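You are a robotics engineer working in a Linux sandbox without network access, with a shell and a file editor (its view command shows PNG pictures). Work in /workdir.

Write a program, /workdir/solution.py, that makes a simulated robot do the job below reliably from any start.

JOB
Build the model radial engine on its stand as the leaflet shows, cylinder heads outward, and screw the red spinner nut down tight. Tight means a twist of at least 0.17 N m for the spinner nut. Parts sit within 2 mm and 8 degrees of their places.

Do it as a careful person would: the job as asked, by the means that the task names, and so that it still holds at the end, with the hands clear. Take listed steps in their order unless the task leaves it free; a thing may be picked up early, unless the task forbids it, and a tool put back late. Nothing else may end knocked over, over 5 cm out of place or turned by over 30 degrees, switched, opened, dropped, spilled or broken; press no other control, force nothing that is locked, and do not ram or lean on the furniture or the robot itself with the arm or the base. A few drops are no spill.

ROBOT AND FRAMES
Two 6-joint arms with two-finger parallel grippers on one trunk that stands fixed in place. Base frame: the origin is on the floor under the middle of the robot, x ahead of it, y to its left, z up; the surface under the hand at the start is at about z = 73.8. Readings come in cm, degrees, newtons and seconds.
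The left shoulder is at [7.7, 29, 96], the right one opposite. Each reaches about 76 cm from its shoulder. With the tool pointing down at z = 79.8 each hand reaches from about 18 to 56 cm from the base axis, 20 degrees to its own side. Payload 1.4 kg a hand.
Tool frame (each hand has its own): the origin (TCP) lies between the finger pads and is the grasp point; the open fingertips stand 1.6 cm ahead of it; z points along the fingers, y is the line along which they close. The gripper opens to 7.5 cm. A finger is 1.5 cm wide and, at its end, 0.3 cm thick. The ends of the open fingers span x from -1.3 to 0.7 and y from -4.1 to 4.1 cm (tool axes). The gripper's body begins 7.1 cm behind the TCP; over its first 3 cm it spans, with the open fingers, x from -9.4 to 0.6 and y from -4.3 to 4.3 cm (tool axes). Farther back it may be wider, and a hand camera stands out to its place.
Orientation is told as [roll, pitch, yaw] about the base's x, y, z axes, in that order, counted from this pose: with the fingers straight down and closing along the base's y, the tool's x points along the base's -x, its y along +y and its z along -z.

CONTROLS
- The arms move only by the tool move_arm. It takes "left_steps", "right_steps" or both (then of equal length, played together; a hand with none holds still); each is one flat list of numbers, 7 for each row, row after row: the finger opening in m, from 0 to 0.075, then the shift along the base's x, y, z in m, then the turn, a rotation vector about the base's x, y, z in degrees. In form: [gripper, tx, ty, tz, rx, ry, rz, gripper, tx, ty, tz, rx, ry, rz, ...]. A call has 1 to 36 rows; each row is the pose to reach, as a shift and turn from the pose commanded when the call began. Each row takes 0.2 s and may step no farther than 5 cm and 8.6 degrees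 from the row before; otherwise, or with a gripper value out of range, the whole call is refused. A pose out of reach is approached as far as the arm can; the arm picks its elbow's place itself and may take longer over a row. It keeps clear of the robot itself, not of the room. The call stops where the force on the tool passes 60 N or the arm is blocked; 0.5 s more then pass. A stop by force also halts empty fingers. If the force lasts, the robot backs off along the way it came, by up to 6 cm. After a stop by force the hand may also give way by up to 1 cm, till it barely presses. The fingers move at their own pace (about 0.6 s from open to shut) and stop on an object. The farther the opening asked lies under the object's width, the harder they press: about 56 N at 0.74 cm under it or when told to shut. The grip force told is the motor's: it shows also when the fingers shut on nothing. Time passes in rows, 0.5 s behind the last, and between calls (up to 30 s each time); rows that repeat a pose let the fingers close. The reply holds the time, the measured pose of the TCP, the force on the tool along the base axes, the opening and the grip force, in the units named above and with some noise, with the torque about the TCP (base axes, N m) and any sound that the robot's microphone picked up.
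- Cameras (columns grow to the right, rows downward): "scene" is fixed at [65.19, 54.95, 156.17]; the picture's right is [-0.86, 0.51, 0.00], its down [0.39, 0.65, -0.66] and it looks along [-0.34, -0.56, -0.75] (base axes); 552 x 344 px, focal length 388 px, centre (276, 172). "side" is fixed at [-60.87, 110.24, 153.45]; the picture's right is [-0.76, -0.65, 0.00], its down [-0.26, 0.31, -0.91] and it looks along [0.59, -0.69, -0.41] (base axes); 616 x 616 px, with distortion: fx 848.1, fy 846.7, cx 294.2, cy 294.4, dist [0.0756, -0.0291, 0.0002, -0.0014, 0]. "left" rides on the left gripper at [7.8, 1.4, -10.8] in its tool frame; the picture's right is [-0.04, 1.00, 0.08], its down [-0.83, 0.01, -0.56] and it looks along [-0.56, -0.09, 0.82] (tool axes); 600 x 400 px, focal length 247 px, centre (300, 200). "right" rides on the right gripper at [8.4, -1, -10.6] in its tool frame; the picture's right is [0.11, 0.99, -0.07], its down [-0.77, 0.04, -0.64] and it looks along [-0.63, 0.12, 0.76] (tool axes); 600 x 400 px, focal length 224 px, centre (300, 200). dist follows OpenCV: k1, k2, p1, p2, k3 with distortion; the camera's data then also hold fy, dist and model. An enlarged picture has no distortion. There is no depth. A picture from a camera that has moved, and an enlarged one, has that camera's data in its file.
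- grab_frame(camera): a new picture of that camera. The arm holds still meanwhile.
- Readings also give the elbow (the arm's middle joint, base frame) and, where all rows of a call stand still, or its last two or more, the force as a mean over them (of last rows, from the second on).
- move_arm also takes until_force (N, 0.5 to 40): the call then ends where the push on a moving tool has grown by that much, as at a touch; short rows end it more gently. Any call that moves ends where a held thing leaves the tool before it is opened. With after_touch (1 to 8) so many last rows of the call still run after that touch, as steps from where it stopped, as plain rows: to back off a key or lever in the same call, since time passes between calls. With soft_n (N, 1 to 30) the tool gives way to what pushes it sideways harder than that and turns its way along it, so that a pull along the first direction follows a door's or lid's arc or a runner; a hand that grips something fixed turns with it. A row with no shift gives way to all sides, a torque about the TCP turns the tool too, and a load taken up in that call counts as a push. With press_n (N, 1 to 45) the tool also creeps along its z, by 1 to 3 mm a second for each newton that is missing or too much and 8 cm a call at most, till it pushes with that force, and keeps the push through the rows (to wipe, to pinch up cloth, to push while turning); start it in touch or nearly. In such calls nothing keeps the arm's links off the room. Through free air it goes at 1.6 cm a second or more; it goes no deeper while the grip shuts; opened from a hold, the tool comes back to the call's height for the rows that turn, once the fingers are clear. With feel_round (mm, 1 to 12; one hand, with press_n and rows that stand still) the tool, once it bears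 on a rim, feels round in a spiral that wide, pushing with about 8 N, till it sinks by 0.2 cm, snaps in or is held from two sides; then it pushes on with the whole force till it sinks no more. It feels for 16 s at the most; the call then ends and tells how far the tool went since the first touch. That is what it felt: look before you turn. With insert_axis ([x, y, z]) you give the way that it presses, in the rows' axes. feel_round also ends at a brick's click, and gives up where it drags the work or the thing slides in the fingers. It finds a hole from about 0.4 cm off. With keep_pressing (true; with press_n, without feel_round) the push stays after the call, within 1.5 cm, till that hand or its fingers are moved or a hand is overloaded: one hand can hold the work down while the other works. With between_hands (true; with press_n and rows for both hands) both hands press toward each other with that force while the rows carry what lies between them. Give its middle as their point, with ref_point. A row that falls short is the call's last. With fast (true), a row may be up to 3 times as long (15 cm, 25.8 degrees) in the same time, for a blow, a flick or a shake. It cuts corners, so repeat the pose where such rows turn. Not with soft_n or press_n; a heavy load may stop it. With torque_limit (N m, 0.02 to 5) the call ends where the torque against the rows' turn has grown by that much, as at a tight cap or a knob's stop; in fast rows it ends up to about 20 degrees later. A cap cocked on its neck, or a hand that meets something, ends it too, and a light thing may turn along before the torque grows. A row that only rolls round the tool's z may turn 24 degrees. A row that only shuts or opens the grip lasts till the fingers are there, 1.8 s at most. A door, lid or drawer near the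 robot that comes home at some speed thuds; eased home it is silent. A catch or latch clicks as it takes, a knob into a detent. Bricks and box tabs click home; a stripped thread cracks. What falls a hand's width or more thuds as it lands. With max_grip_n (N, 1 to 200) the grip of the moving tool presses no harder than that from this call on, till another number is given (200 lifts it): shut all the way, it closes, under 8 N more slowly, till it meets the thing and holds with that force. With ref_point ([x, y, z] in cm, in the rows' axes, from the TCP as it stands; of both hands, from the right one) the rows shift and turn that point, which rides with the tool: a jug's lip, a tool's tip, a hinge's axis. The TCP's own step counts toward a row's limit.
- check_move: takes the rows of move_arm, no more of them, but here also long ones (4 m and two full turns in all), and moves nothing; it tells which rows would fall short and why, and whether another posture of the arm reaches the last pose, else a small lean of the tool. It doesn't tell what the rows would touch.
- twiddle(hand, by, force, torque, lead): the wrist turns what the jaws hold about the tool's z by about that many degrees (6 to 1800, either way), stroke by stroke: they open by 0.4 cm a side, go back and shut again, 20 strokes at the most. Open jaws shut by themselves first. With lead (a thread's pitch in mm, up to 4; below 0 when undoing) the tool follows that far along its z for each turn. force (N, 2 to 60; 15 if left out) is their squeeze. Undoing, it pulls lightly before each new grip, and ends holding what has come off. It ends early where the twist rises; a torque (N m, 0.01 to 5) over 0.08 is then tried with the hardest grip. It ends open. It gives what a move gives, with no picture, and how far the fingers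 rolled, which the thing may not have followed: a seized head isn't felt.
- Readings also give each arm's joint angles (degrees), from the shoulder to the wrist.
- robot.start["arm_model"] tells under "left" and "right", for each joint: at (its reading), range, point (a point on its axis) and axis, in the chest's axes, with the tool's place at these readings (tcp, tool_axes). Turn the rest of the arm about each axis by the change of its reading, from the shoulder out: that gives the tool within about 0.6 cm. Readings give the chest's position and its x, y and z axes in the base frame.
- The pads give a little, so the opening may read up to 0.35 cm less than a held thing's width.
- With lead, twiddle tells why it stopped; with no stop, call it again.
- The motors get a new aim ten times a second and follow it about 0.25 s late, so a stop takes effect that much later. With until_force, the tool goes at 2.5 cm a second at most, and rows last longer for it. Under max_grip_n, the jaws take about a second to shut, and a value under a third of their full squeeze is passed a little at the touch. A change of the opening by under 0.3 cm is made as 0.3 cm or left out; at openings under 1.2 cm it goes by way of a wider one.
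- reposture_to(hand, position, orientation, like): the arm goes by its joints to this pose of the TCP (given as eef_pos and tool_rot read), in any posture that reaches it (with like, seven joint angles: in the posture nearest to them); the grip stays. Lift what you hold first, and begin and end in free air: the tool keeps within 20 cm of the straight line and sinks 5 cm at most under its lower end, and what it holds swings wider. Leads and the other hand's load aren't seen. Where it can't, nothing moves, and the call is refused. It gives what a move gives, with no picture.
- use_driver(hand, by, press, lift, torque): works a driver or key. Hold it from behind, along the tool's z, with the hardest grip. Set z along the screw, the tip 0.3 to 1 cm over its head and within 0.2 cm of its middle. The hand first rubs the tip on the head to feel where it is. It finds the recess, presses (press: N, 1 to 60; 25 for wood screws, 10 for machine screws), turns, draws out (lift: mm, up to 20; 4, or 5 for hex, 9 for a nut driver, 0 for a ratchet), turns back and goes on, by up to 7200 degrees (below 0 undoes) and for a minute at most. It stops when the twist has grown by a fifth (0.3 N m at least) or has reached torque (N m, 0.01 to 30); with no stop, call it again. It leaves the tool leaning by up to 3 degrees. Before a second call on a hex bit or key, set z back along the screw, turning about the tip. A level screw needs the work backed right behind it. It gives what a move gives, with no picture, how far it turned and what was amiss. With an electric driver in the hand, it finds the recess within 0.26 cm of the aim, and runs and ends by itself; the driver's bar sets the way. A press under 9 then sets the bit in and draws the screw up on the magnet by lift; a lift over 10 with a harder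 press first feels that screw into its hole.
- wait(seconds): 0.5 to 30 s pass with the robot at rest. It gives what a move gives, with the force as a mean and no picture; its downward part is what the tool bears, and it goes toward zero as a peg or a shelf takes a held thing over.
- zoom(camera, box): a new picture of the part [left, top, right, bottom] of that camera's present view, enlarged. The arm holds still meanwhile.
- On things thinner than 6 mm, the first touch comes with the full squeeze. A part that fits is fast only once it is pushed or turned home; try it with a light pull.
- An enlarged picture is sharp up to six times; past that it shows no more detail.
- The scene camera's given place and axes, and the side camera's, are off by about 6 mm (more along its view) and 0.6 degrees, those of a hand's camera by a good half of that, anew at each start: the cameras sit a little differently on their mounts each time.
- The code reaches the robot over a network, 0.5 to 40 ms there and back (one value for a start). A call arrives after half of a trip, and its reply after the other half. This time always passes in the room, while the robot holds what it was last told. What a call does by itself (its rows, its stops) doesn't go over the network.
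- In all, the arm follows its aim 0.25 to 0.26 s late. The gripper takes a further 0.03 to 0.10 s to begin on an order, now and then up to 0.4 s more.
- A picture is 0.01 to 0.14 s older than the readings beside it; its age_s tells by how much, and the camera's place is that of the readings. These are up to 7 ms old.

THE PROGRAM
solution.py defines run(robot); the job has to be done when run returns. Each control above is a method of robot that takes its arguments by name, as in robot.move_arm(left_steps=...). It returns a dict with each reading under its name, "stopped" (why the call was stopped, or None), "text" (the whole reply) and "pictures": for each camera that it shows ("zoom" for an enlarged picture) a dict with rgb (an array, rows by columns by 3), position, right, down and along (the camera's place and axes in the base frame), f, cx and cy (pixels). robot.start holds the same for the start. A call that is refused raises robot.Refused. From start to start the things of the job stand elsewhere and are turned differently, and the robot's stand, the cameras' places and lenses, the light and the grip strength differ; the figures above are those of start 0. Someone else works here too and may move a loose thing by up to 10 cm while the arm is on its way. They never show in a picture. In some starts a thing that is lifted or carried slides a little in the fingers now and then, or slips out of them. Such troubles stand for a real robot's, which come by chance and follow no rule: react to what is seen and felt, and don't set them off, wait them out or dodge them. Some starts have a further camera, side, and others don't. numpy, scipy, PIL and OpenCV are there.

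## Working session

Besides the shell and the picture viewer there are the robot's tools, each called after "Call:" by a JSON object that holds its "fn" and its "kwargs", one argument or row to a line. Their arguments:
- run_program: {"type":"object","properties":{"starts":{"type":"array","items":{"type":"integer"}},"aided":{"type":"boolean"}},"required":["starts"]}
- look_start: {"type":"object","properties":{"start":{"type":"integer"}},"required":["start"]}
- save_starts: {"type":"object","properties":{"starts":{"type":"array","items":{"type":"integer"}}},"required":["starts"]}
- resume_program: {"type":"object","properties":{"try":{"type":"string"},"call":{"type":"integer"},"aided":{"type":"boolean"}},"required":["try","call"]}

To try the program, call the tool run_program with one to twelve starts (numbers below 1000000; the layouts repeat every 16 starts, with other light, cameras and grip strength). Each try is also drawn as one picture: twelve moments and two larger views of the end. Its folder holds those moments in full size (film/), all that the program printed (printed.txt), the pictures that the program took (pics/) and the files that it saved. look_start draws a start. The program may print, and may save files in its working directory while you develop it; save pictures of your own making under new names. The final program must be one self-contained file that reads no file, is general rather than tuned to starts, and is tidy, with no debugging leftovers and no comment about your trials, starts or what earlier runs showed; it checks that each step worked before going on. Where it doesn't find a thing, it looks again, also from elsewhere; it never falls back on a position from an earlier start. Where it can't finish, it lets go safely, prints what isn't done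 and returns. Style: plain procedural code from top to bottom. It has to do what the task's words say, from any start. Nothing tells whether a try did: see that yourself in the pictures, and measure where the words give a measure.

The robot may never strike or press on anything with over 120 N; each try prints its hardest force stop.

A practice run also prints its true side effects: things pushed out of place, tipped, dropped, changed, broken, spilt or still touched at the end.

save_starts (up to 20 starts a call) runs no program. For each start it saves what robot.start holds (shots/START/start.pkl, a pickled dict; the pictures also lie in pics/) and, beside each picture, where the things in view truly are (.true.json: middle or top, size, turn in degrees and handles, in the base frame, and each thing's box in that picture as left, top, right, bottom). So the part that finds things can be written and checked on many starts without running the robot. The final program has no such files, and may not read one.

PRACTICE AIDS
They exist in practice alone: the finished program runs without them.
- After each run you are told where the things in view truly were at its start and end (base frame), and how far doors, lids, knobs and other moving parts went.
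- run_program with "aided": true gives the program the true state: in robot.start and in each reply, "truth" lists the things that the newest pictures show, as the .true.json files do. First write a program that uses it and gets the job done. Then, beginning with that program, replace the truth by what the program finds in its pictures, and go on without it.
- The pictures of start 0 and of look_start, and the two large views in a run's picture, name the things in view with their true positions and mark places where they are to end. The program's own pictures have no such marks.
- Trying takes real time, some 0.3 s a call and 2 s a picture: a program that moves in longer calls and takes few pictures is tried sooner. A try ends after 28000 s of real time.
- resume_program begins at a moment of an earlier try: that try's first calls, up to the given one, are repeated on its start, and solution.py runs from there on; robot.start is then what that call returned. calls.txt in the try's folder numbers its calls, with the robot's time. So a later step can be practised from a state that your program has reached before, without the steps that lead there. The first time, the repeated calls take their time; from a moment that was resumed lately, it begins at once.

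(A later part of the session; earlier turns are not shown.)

View /workdir/tmp/m.png

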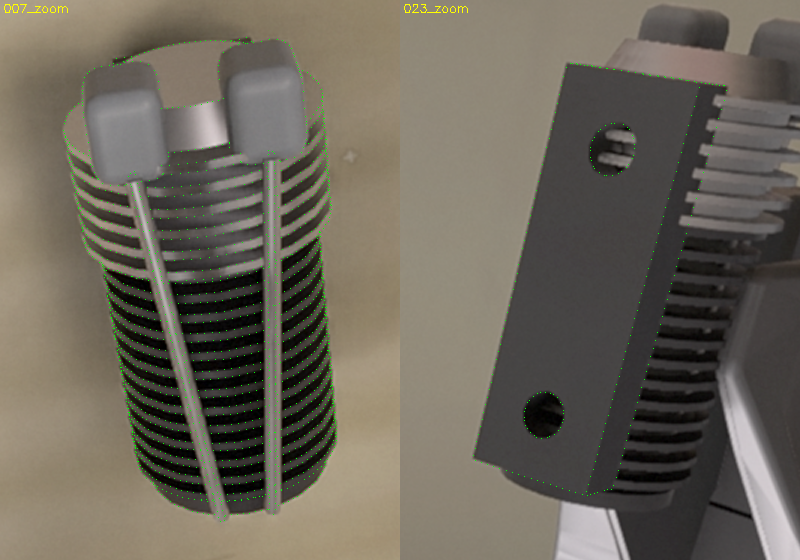

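```bash
cd /workdir && ls . src dev tmp runs && cat src/a_head.py src/b_shape.py
```

```text
.:
dev
pics
runs
shots
solution.py
src
start0
tmp

dev:
base.py
ld.py
mont.py
mz.py
truth.py
x0.py
x1.py

runs:
002_start0
003_start0
004_start2
005_start2
006_start2
007_start2
008_start2

src:
a_head.py
b_shape.py
d_vision.py

tmp:
cobs.pkl
fi.py
fk.py
kin.pkl
kin.py
m.png
m.py
pa.py
pb.py
pc.py
pd.py
pe.py
r.py
st.py
st2.py
"""Builds the model radial engine on its stand. Lengths are in cm, angles in degrees, poses are 4 x 4 matrices."""
from itertools import product
from types import SimpleNamespace as Record

import cv2
import numpy as np
from scipy import ndimage
from scipy.spatial import ConvexHull
from scipy.spatial.transform import Rotation


# ---------------------------------------------------------------- geometry

def unit(v):
    v = np.asarray(v, float)
    return v / np.maximum(np.linalg.norm(v, axis=-1, keepdims=True), 1e-12)


def shift(*xyz):
    pose = np.eye(4)
    pose[:3, 3] = np.ravel(xyz)
    return pose


def spin(axis, angle):
    """Turn about the x (0), y (1) or z (2) axis; an array of angles gives an array of poses."""
    angle = np.radians(angle)
    i, j = (axis + 1) % 3, (axis + 2) % 3
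    pose = np.tile(np.eye(4), np.shape(angle) + (1, 1))
    pose[..., i, i] = pose[..., j, j] = np.cos(angle)
    pose[..., j, i] = np.sin(angle)
    pose[..., i, j] = -np.sin(angle)
    return pose


def inverse(pose):
    return np.linalg.inv(pose)


def carry(pose, points):
    return np.asarray(points) @ pose[:3, :3].T + pose[:3, 3]


def nudged(pose, step):
    """The pose shifted by step[:3] and turned about its own origin by the rotation vector step[3:]."""
    out = pose.copy()
    out[:3, :3] = cv2.Rodrigues(np.radians(np.asarray(step[3:], float)))[0] @ pose[:3, :3]
    out[:3, 3] += step[:3]
    return out


def offset(start, end):
    """The step that nudges start onto end."""
    turn = Rotation.from_matrix(end[:3, :3] @ start[:3, :3].T).as_rotvec(degrees=True)
    return np.r_[end[:3, 3] - start[:3, 3], turn]


def length(v):
    return np.linalg.norm(v, axis=-1)


def angle_between(a, b):
    return np.degrees(np.arccos(np.clip(np.sum(unit(a) * unit(b), axis=-1), -1, 1)))


def lean(pose):
    return angle_between(pose[..., :3, 2], (0, 0, 1))


def heading(pose):
    return np.degrees(np.arctan2(pose[1, 0], pose[0, 0]))


# ---------------------------------------------------------------- the arms' kinematics

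SIDE = {"left": 1, "right": -1}
OTHER = {"left": "right", "right": "left"}
SHOULDER = {"left": np.array([6, 30, 96.0]), "right": np.array([6, -30, 96.0])}
SHOULDER_OUT, UPPER_ARM, FOREARM, FOREARM_BEND, WRIST = 2.0, 26.4, 25.224, 13.76, 7.4
WRIST_TO_TCP = np.array([4.4, 0, 16.63])
JOINT_LOW = np.array([-148, -88, 14, -88, 2, -118.0])
JOINT_HIGH = np.array([173, 118, 175, 88, 178, 118.0])
POINT_DOWN = np.diag([-1.0, 1, -1, 1])


def links(hand, q):
    """Poses of shoulder, elbow, wrist, wrist's end and tool at the joint angles q."""
    q, side = np.asarray(q, float), SIDE[hand]
    shoulder = shift(SHOULDER[hand]) @ spin(2, -side * q[..., 0]) @ shift(SHOULDER_OUT, 0, 0) @ spin(1, q[..., 1])
    elbow = shoulder @ shift(0, 0, UPPER_ARM) @ spin(1, q[..., 2] - FOREARM_BEND)
    wrist = elbow @ shift(0, 0, FOREARM) @ spin(1, q[..., 3] + FOREARM_BEND)
    end = wrist @ shift(0, 0, WRIST) @ spin(0, side * (90 - q[..., 4]))
    return shoulder, elbow, wrist, end, end @ spin(2, -side * q[..., 5]) @ shift(WRIST_TO_TCP)


def tool_at(hand, q):
    return links(hand, q)[-1]


def joints_for(hand, pose):
    """Joint angles for tool poses, and how many degrees they keep from their limits (below 0: out of reach)."""
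    side, axes = SIDE[hand], pose[..., :3, :3]
    end = pose[..., :3, 3] - axes @ WRIST_TO_TCP - SHOULDER[hand]
    swing = np.degrees(np.arctan2(end[..., 1], end[..., 0]))
    local = spin(2, -swing)[..., :3, :3] @ axes
    pitch = np.arctan2(local[..., 0, 2], local[..., 2, 2]) % (2 * np.pi)
    out = length(end[..., :2]) - SHOULDER_OUT - WRIST * np.sin(pitch)
    up = end[..., 2] - WRIST * np.cos(pitch)
    stretch = (out ** 2 + up ** 2 - UPPER_ARM ** 2 - FOREARM ** 2) / (2 * UPPER_ARM * FOREARM)
    bend = np.arccos(np.clip(stretch, -1, 1))
    rise = np.degrees(np.arctan2(out, up) - np.arctan2(FOREARM * np.sin(bend), UPPER_ARM + FOREARM * np.cos(bend)))
    elbow = np.degrees(bend) + FOREARM_BEND
    q = np.stack([-side * swing, rise, elbow, np.degrees(pitch) - rise - elbow,
                  90 + side * np.degrees(np.arcsin(np.clip(local[..., 1, 2], -1, 1))),
                  -side * np.degrees(np.arctan2(local[..., 1, 0], local[..., 1, 1]))], -1)
    room = np.minimum(q - JOINT_LOW, JOINT_HIGH - q).min(-1)
    return q, np.minimum(room, 60 * (1 - stretch))


# ---------------------------------------------------------------- shapes: edges to look for, solids that hide and block

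def solid(points):
    """The convex hull of the points."""
    points = np.reshape(points, (-1, 3))
    hull = ConvexHull(points)
    middle = (points.min(0) + points.max(0)) / 2
    planes = hull.equations[np.unique(hull.equations.round(3), axis=0, return_index=True)[1]]
    return Record(planes=planes, corners=points[hull.vertices], middle=middle, radius=length(points - middle).max())


def loft(rings, filled=True, drawn=True):
    """A surface through rings of points. Its edge samples hold place, direction, both face normals and length."""
    rings = np.asarray(rings, float)
    ahead = np.roll(rings, -1, 1)
    faces = unit(np.cross(ahead[1:] - rings[:-1], rings[1:] - ahead[:-1]))
    edges = np.vstack([np.dstack([rings[:-1], rings[1:], faces, np.roll(faces, 1, 1)]).reshape(-1, 12),
                       np.dstack([rings[1:-1], ahead[1:-1], faces[:-1], faces[1:]]).reshape(-1, 12)])
    span = edges[:, 3:6] - edges[:, :3]
    counts = np.ceil(length(span) / 0.0913).astype(int) * drawn
    index = np.repeat(np.arange(len(edges)), counts)
    along = (np.arange(len(index)) - (np.cumsum(counts) - counts)[index] + 0.5) / counts[index]
    samples = np.c_[edges[index, :3] + along[:, None] * span[index], unit(span[index]), edges[index, 6:],
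                    length(span[index]) / counts[index]]
    return Record(edges=samples, solids=[solid(rings)] if filled else [])


def lathe(profile, pose=np.eye(4), sides=48, **options):
    """A turned surface; the profile lists (radius, height), from below outward and up."""
    angle = np.arange(sides) * 2 * np.pi / sides
    return loft([carry(pose, np.c_[r * np.cos(angle), r * np.sin(angle), np.full(sides, z)]) for r, z in profile],
                **options)


def slab(sections, pose=np.eye(4), **options):
    """A body of rectangular sections (x0, x1, y0, y1, z), from below upward."""
    rings = [[(x0, y0, z), (x1, y0, z), (x1, y1, z), (x0, y1, z)] for x0, x1, y0, y1, z in sections]
    rings = [[np.mean(rings[0], 0)] * 4] + rings + [[np.mean(rings[-1], 0)] * 4]
    return loft(carry(pose, rings), **options)


def box(x0, x1, y0, y1, z0, z1, pose=np.eye(4), **options):
    return slab([(x0, x1, y0, y1, z0), (x0, x1, y0, y1, z1)], pose, **options)


def rod(start, end, radius, **options):
    span = np.subtract(end, start)
    pose = shift(start) @ spin(2, np.degrees(np.arctan2(span[1], span[0]))) @ spin(1, angle_between(span, (0, 0, 1)))
    return lathe([(0, 0), (radius, 0), (radius, length(span)), (0, length(span))], pose, 16, **options)


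def joined(*pieces):
    edges = np.vstack([piece.edges for piece in pieces])
    solids = [one for piece in pieces for one in piece.solids]
    corners = np.vstack([one.corners for one in solids])
    return Record(edges=edges, sharp=angle_between(edges[:, 6:9], edges[:, 9:12]) > 33, solids=solids,
                  middles=np.array([one.middle for one in solids]), radii=np.array([one.radius for one in solids]),
                  hull=solid(corners))


def hidden(points, eye, bodies):
    """Which points the bodies, given as (shape, pose), hide from the eye."""
    covered = np.zeros(len(points), bool)
    for shape, pose in bodies:
        back = inverse(pose)
        origin = carry(back, eye)
        rays = carry(back, points) - origin
        far = length(rays)
        middles = shape.middles - origin
        nearest = np.clip(middles @ rays.T / far, 0, far)
        passing = (middles ** 2).sum(1)[:, None] - nearest * (2 * middles @ rays.T / far - nearest)
        close = passing < shape.radii[:, None] ** 2
        for k in np.flatnonzero(close.any(1)):
            which = np.flatnonzero(close[k] & ~covered)
            planes = shape.solids[k].planes
            slope = rays[which] @ planes[:, :3].T + 1e-12
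            crossing = -(planes[:, :3] @ origin + planes[:, 3] + 0.012) / slope
            entry = np.where(slope < 0, crossing, 0).max(1, initial=0)
            covered[which] = entry < np.where(slope > 0, crossing, 1).min(1, initial=1)
    return covered
```

```bash
cd /workdir && cat src/d_vision.py dev/base.py dev/ld.py dev/truth.py dev/x1.py
```

```text
# ---------------------------------------------------------------- fitting shapes to pictures

def as_view(picture):
    """A picture with its camera's pose."""
    pose = shift(picture["position"])
    axes = np.c_[picture["right"], picture["down"], picture["along"]]
    pose[:3, :3] = Rotation.from_matrix(axes).as_matrix()
    return Record(rgb=np.asarray(picture["rgb"], np.uint8), pose=pose, f=picture["f"], smoothed={},
                  centre=np.array([picture["cx"], picture["cy"]]) - 0.5)


def project(view, points):
    local = (points - view.pose[:3, 3]) @ view.pose[:3, :3]
    return view.centre + view.f * local[..., :2] / np.maximum(local[..., 2:], 0.1)


def sight(view, pixels):
    flat = (np.asarray(pixels, float) - view.centre) / view.f
    return unit(flat @ view.pose[:3, :2].T + view.pose[:3, 2])


def in_frame(view, pixels, border=2):
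    return np.all((pixels > border) & (pixels < np.array(view.rgb.shape[1::-1]) - 1 - border), axis=-1)


def smoothed(view, blur):
    """The picture blurred, with its dark tones spread and its colours stressed."""
    if blur not in view.smoothed:
        tones = np.sqrt(cv2.GaussianBlur(view.rgb.astype(np.float32), (0, 0), blur) + 8) * 20
        mix = np.array([[0.33, 0.34, 0.33], [0.7, -0.7, 0], [0.4, 0.4, -0.8]], np.float32)
        view.smoothed[blur] = cv2.transform(tones, mix)
    return view.smoothed[blur]


def sample(image, pixels):
    pixels = np.asarray(pixels, np.float32)
    return cv2.remap(image, pixels, None, cv2.INTER_LINEAR, borderMode=cv2.BORDER_REPLICATE)


def outline(view, shape, pose, others=(), spacing=3.0):
    """Evenly spread points on the edges that should show: index in the shape, place, direction and weight."""
    edges = shape.edges
    toward = carry(inverse(pose), view.pose[:3, 3]) - edges[:, :3]
    first = np.einsum("ij,ij->i", toward, edges[:, 6:9]) > 0
    second = np.einsum("ij,ij->i", toward, edges[:, 9:12]) > 0
    index = np.flatnonzero((first != second) | (shape.sharp & first))
    toward = toward[index]
    extent = view.f * edges[index, 12] * length(np.cross(edges[index, 3:6], toward)) / length(toward) ** 2
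    weights = np.diff(np.floor(np.cumsum(extent) / spacing), prepend=0)
    index, weights = index[weights > 0], weights[weights > 0]
    points = carry(pose, edges[index, :3])
    keep = in_frame(view, project(view, points))
    keep[keep] = ~hidden(points[keep], view.pose[:3, 3], [(shape, pose), *others])
    return index[keep], points[keep], edges[index[keep], 3:6] @ pose[:3, :3].T, weights[keep]


def across(view, points, directions):
    """Pixels of edge points and the edges' normals in the picture."""
    pixels = project(view, points)
    along = unit(project(view, points + 0.01 * directions) - pixels)
    return pixels, along[:, ::-1] * (1, -1)


def edge_peaks(view, pixels, normals, blur, reach):
    """Along each normal: the offsets of the picture's edges that run the same way, and their strengths (0 to 1)."""
    stride = max(0.5, blur / 1.5)
    steps = np.arange(-np.ceil(reach / stride) - 2, np.ceil(reach / stride) + 3) * stride
    line = pixels[:, None] + steps[:, None] * normals[:, None]
    beside = normals[:, None, ::-1] * (1.0, -1.0) * max(1.0, blur)
    one, two = sample(smoothed(view, blur), line + beside), sample(smoothed(view, blur), line - beside)
    slope = length((one + two)[:, 2:] - (one + two)[:, :-2]) / (4 * stride)
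    sideways = length(one - two)[:, 2:-2] / (2 * max(1.0, blur))
    before, here, after = slope[:, :-2], slope[:, 1:-1], slope[:, 2:]
    contrast = here * np.hypot(blur, 0.8) * 2.5
    strength = ((here > before) & (here >= after)) * contrast ** 2 / (contrast ** 2 + 12.0 ** 2)
    strength *= here ** 2 / (here ** 2 + 4 * sideways ** 2 + 1e-9)
    fraction = np.clip((after - before) / np.maximum(2 * (2 * here - before - after), 1e-6), -0.5, 0.5)
    return steps[2:-2] + stride * fraction, strength


def pixel_rates(view, points, pixels, normals):
    """How far each edge point moves along its normal in the picture for a shift along x, y and z."""
    depth = (points - view.pose[:3, 3]) @ view.pose[:3, 2]
    local = np.c_[normals * view.f, -np.sum(normals * (pixels - view.centre), 1)] / depth[:, None]
    return local @ view.pose[:3, :3].T


def stiffness(shifts, turns, axes=np.eye(3)):
    """Weights of a belief about a pose, from its spreads along and about the given axes."""
    frame = np.kron(np.eye(2), axes[:3, :3])
    return frame @ np.diag(1 / np.r_[np.ones(3) * shifts, np.ones(3) * turns] ** 2) @ frame.T


def fit(views, shape, pose, belief, others=(), slack=0.25, expected=None):
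    """Moves a shape from a pose that is off by about slack until its edges lie on those in the views."""
    expected = pose if expected is None else expected
    result = Record(pose=pose, support=0.0, seen=0.0, weights=belief)
    scales = [view.f / length(pose[:3, 3] - view.pose[:3, 3]) for view in views]
    rounds = max(1, int(np.ceil(np.log(slack * max(scales) / 0.7) / np.log(1.6)))) + 2
    for stage in range(rounds):
        sets = []
        for view, scale in zip(views, scales):
            spread = max(0.7, slack * scale / 1.6 ** stage)
            blur = 0.7 if spread < 2.5 else 1.5 if spread < 6 else 3.0
            _, points, directions, weights = outline(view, shape, pose, others, 3.0 if spread < 2.5 else 6.0)
            if len(points) > 5:
                pixels, normals = across(view, points, directions)
                rates = pixel_rates(view, points, pixels, normals)
                rates = np.c_[rates, np.radians(np.cross(points - pose[:3, 3], rates))]
                sets.append((rates, weights, spread, *edge_peaks(view, pixels, normals, blur, 3 * spread + 1)))
        if not sets:
            return Record(pose=pose, support=0.0, seen=0.0, weights=belief)
        step = np.zeros(6)
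        for _ in range(5):
            matrix, pull, found, seen = belief.copy(), belief @ offset(pose, expected), 0.0, 0.0
            for rates, weights, spread, places, strength in sets:
                miss = places - (rates @ step)[:, None]
                votes = strength * np.exp(-0.5 * (miss / spread) ** 2)
                total = votes.sum(1) + 1e-9
                trust = weights * total / (total + 0.3) / (4 * spread ** 2)
                matrix += rates.T @ (rates * trust[:, None])
                pull += rates.T @ (trust * (votes * places).sum(1) / total)
                found += weights @ np.sqrt((strength * np.exp(-0.5 * (miss / 1.2) ** 2)).max(1))
                seen += weights.sum()
            step = np.linalg.solve(matrix, pull)
        pose = nudged(pose, step)
        result = Record(pose=pose, support=found / seen, seen=seen, weights=matrix)
    return result


def edge_map(view, middle, half, cell):
    """A small view aimed at a point, cell cm a pixel, with the strength and doubled direction of its edges."""
    toward = middle - view.pose[:3, 3]
    right = unit(np.cross(view.pose[:3, 1], toward))
    pose = view.pose.copy()
    pose[:3, :3] = np.c_[right, np.cross(unit(toward), right), unit(toward)]
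    size = 2 * int(half / cell) + 1
    small = Record(pose=pose, f=length(toward) / cell, centre=np.full(2, size // 2), rgb=np.empty((size, size, 0)))
    grid = np.dstack(np.meshgrid(np.arange(size), np.arange(size)))
    pixels = project(view, pose[:3, 3] + sight(small, grid))
    blur = max(0.7, round(1.4 * length(pixels[size // 2, size // 2] - pixels[size // 2, size // 2 + 1])) / 2)
    image = sample(smoothed(view, blur), pixels)
    dx, dy = cv2.Sobel(image, -1, 1, 0, scale=0.3), cv2.Sobel(image, -1, 0, 1, scale=0.3)
    power = (dx ** 2 + dy ** 2).sum(2)
    small.valid = ndimage.binary_erosion(in_frame(view, pixels))
    small.strength = power / (power + 12.0 ** 2) * small.valid
    small.direction = np.arctan2(2 * (dx * dy).sum(2), (dx ** 2 - dy ** 2).sum(2))
    return small


def search(view, shape, poses, reach, others=(), cell=0.08):
    """Slides the shape, in each of the poses, across the view; returns (score, pose) pairs, the best first."""
    middle = np.mean([carry(pose, shape.hull.middle) for pose in poses], 0)
    small = edge_map(view, middle, 1.1 * shape.hull.radius + reach + 0.3, cell)
    span = int(reach / cell)
    layers = []
    for k in range(12):
        layer = (small.strength * np.exp(4 * (np.cos(small.direction - k * np.pi / 6) - 1))).astype(np.float32)
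        layer = cv2.GaussianBlur(layer, (0, 0), 0.8) - 0.7 * cv2.GaussianBlur(layer, (0, 0), 5)
        layers.append(np.pad(layer, span))
    windows = np.lib.stride_tricks.sliding_window_view(np.array(layers), (2 * span + 1,) * 2, axis=(1, 2))
    results = []
    for pose in poses:
        _, points, directions, weights = outline(small, shape, pose, others, 2.5)
        pixels, normals = across(small, points, directions)
        column, row = pixels.round().astype(int).T
        layer = np.round(np.arctan2(normals[:, 1], normals[:, 0]) * 12 / np.pi).astype(int) % 12
        scores = np.tensordot(weights.astype(np.float32), windows[layer, row, column], 1) / (weights.sum() + 10)
        down, right = np.subtract(np.unravel_index(scores.argmax(), scores.shape), span)
        results.append((scores.max(), shift(small.pose[:3, :2] @ (right, down) * cell) @ pose))
    return sorted(results, key=lambda result: -result[0])
import glob,sys,os
sys.path.insert(0,'/workdir/dev')
for _f in sorted(glob.glob('/workdir/src/[a-y]_*.py')): exec(compile(open(_f).read(),_f,'exec'))
from ld import load
from truth import truth
import json,pickle,time
np.set_printoptions(precision=3,suppress=True,linewidth=170)
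def getview(f):
    if isinstance(f,tuple): f=glob.glob(f'/workdir/runs/{f[0]:03d}_*/pics/{f[1]:03d}_*.png')[0]
    d=json.load(open(f[:-3]+'json')); d['rgb']=cv2.imread(f)[:,:,::-1]
    v=as_view(d); v.name=os.path.basename(f)[:-4]; return v
def draw(view,bodies,others=(),k=1,crop=None):
    im=(255*(view.rgb[:,:,::-1]/255.)**.75).astype('uint8'); im=cv2.resize(im,None,fx=k,fy=k,interpolation=cv2.INTER_CUBIC)
    allp=[]
    for i,(shape,pose) in enumerate(bodies):
        _,P,D,W=outline(view,shape,pose,list(others)+[b for j,b in enumerate(bodies) if j!=i],4/k)
        px=((project(view,P)+.5)*k-.5).round().astype(int); allp.append(px)
        im[px[:,1],px[:,0]]=[(0,255,0),(255,255,0),(255,0,255),(0,255,255)][i%4]
    if crop and len(allp[0]):
        lo,hi=allp[0].min(0),allp[0].max(0); c=(lo+hi)/2
        im=cv2.getRectSubPix(im,crop,(int(c[0])+.5,int(c[1])+.5))
    cv2.putText(im,getattr(view,'name',''),(3,12),0,0.4,(0,255,255),1)
    return im
def mont(ims,cols,out='/workdir/tmp/m.png'):
    H=max(i.shape[0] for i in ims); W=max(i.shape[1] for i in ims)
    ims=[cv2.copyMakeBorder(i,0,H-i.shape[0],0,W-i.shape[1],0) for i in ims]
    while len(ims)%cols: ims.append(ims[0]*0)
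    cv2.imwrite(out,np.vstack([np.hstack(ims[i:i+cols]) for i in range(0,len(ims),cols)]))
def fitparams(build,par,free,obs,spreads=(6,4,3,2,1.5,1,1,.8,.8),sig=.1):
    """obs: list of Record(views,pose,belief,expected,others)"""
    par=dict(par); par0=dict(par)
    for spread in spreads:
        sh=build(**par); D=[]
        for k in free:
            for e in (1e-5,-1e-5):
                E=build(**{**par,k:par[k]+e}).edges
                if len(E)==len(sh.edges): break
            D.append((E[:,:3]-sh.edges[:,:3])/e)
        D=np.array(D); nf=len(free); N=nf+6*len(obs); sets=[]
        for i,o in enumerate(obs):
            for v in o.views:
                idx,P,dirs,w=outline(v,sh,o.pose,o.others)
                if len(P)<5: continue
                px,nr=across(v,P,dirs); r=pixel_rates(v,P,px,nr)
                J=np.c_[np.einsum('kij,ij->ik',D[:,idx]@o.pose[:3,:3].T,r),r,np.radians(np.cross(P-o.pose[:3,3],r))]
                sets.append((np.r_[0:nf,nf+6*i:nf+6*i+6],J,w,*edge_peaks(v,px,nr,.7 if spread<2.5 else 1.5,3*spread+1)))
        x=np.zeros(N)
        for it in range(8):
            A=np.zeros((N,N)); b=np.zeros(N); A[:nf,:nf]=np.eye(nf)/sig**2; b[:nf]=[(par0[k]-par[k])/sig**2 for k in free]
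            for i,o in enumerate(obs):
                s=slice(nf+6*i,nf+6*i+6); A[s,s]+=o.belief; b[s]+=o.belief@offset(o.pose,o.expected)
            for ix,J,w,pl,st in sets:
                vo=st*np.exp(-.5*((pl-(J@x[ix])[:,None])/spread)**2); t=vo.sum(1)+1e-9; tr=w*t/(t+.3)/(4*spread**2)
                A[np.ix_(ix,ix)]+=J.T@(J*tr[:,None]); b[ix]+=J.T@(tr*(vo*pl).sum(1)/t)
            x=np.linalg.solve(A,b)
        for j,k in enumerate(free): par[k]+=x[j]
        for i,o in enumerate(obs): o.pose=nudged(o.pose,x[nf+6*i:nf+6*i+6])
    sd=np.sqrt(np.diag(np.linalg.inv(A)))
    print(','.join(f'{k}={par[k]:.3f}' for k in par)); print('sd',' '.join(f'{k}:{s:.3f}' for k,s in zip(free,sd) if s>.01))
    return par
def rd(r,h):
    T=shift(r[h+'_eef_pos']); T[:3,:3]=Rotation.from_euler('xyz',r[h+'_tool_rot'],degrees=True).as_matrix(); return T@POINT_DOWN
def rect(v,T,xr,yr,k,step=1):
    """rectify onto the xy plane of T"""
    X,Y=np.meshgrid(np.arange(xr[0],xr[1],1/k),np.arange(yr[0],yr[1],1/k))
    im=sample(np.ascontiguousarray(v.rgb[:,:,::-1]),project(v,carry(T,np.dstack([X,Y,0*X])))); im=(255*(im/255.)**.55).astype('uint8')
    for x in np.arange(np.ceil(xr[0]),xr[1],step):
        for y in np.arange(np.ceil(yr[0]),yr[1],step): cv2.circle(im,(int((x-xr[0])*k),int((y-yr[0])*k)),2 if x==0 or y==0 else 1,(0,255,0) if x%5 and y%5 else (0,0,255),-1)
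    cv2.putText(im,v.name,(3,12),0,0.4,(0,255,255),1)
    return im
import pickle,json,cv2,numpy as np,glob,os
def load(run):
    d=glob.glob(f'/workdir/runs/{run:03d}_*')[0]
    L=pickle.load(open(d+'/log.pkl','rb')); out=[];n=0;tag=None;last=L[0][2]
    for l in L[1:]:
        if l[0]=='tag': tag=l[1]; continue
        n+=1
        if 'left_eef_pos' in l[2]: last=l[2]
        out.append(dict(n=n,name=l[0],kw=l[1],r=l[2],tag=tag,last=last,dir=d))
    files=sorted([f for f in glob.glob(d+'/pics/*.png') if '/000_' not in f],key=lambda f:int(os.path.basename(f).split('_')[0]))
    ps=[o for o in out if o['r'].get('pictures')]
    if len(ps)!=len(files): print('count mismatch',len(ps),len(files))
    for o,f in zip(ps,files): o['file']=f
    return L[0][2],out
import json,glob,sys
def truth(i):
    T={}
    for f in glob.glob(f'/workdir/shots/{i}/pics/*.true.json'):
        for t in json.load(open(f))['things']: T[(t['name'],tuple(t['centre']))]=t
    return list(T.values())
if __name__=='__main__':
    for t in truth(sys.argv[1]): print(t['name'],t['centre'],t['yaw'],t['tilt'])
import pickle, time, os, sys
S={}; LOG=[]
def strip(r): return {k:(v if k!='pictures' else {c:{a:b for a,b in p.items() if a!='rgb'} for c,p in v.items()}) for k,v in r.items()}
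def call(name,**kw):
    t=time.time(); r=getattr(S['robot'],name)(**kw)
    LOG.append((name,kw,strip(r),time.time()-t)); return r
def rd(r,h):
    T=shift(r[h+'_eef_pos']); T[:3,:3]=Rotation.from_euler('xyz',r[h+'_tool_rot'],degrees=True).as_matrix(); return T@POINT_DOWN
def init(robot):
    S['robot']=robot; LOG.append(('start',{},strip(robot.start),0))
    for h in SIDE: S[h]=[rd(robot.start,h),7.5]
def save(): pickle.dump(LOG,open('log.pkl','wb'))
def tag(s): LOG.append(('tag',s,{},0))
def send(h,poses,g=None,**kw):
    g=S[h][1] if g is None else g
    for i in range(0,len(poses),36):
        rows=[]
        for T in poses[i:i+36]:
            o=offset(S[h][0],T); rows+=[g/100,*(o[:3]/100),*o[3:]]
        r=call('move_arm',**{h+'_steps':[float(x) for x in rows]},**kw); S[h]=[T,g]; LOG[-1][2]['aim']=T
        if any('reach' in k for k in r) or r['stopped']: print('SHORT',len(LOG),r['stopped'],[(k,r[k]) for k in r if 'reach' in k]); S[h][0]=rd(r,h); break
    return r
def line(h,T=None,g=None,step=3,hold=0,**kw):
    A=S[h][0]; o=offset(A,A if T is None else T); n=int(max(1,np.ceil(length(o[:3])/step),np.ceil(length(o[3:])/7)))
    return send(h,[nudged(A,o*i/n) for i in list(range(1,n+1))+[n]*hold],g,**kw)
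def jmove(h,T,g=None):
    a=joints_for(h,S[h][0])[0]; b=joints_for(h,T)[0]
    P=tool_at(h,a+np.linspace(0,1,41)[:,None]*(b-a)); o=np.array([offset(x,y) for x,y in zip(P,P[1:])])
    n=int(np.ceil(40*max(length(o[:,:3]).max()/4,length(o[:,3:]).max()/8,.01)))
    return send(h,list(tool_at(h,a+np.linspace(0,1,n+1)[1:,None]*(b-a))),g)
def snap(h,P,size):
    pic=call('grab_frame',camera=h)['pictures'][h]
    H,W=pic['rgb'].shape[:2]; d=np.array(P)-pic['position']; z=d@pic['along']
    w=max(W/6,min(W,pic['f']*size/z*W/H)); hh=w*H/W
    u=np.clip(pic['cx']+pic['f']*(d@pic['right'])/z,w/2,W-w/2); v=np.clip(pic['cy']+pic['f']*(d@pic['down'])/z,hh/2,H-hh/2)
    return call('zoom',camera=h,box=[float(u-w/2),float(v-hh/2),float(u+w/2),float(v+hh/2)])
def azT(h,P,yaw,tilt,side=0):
    az=np.degrees(np.arctan2(P[1]-30*SIDE[h],P[0]-6))
    return shift(P)@spin(2,az)@spin(1,-tilt)@spin(0,side)@spin(2,yaw)@POINT_DOWN
PARK={h:shift(25,40*SIDE[h],100)@POINT_DOWN for h in SIDE}
```

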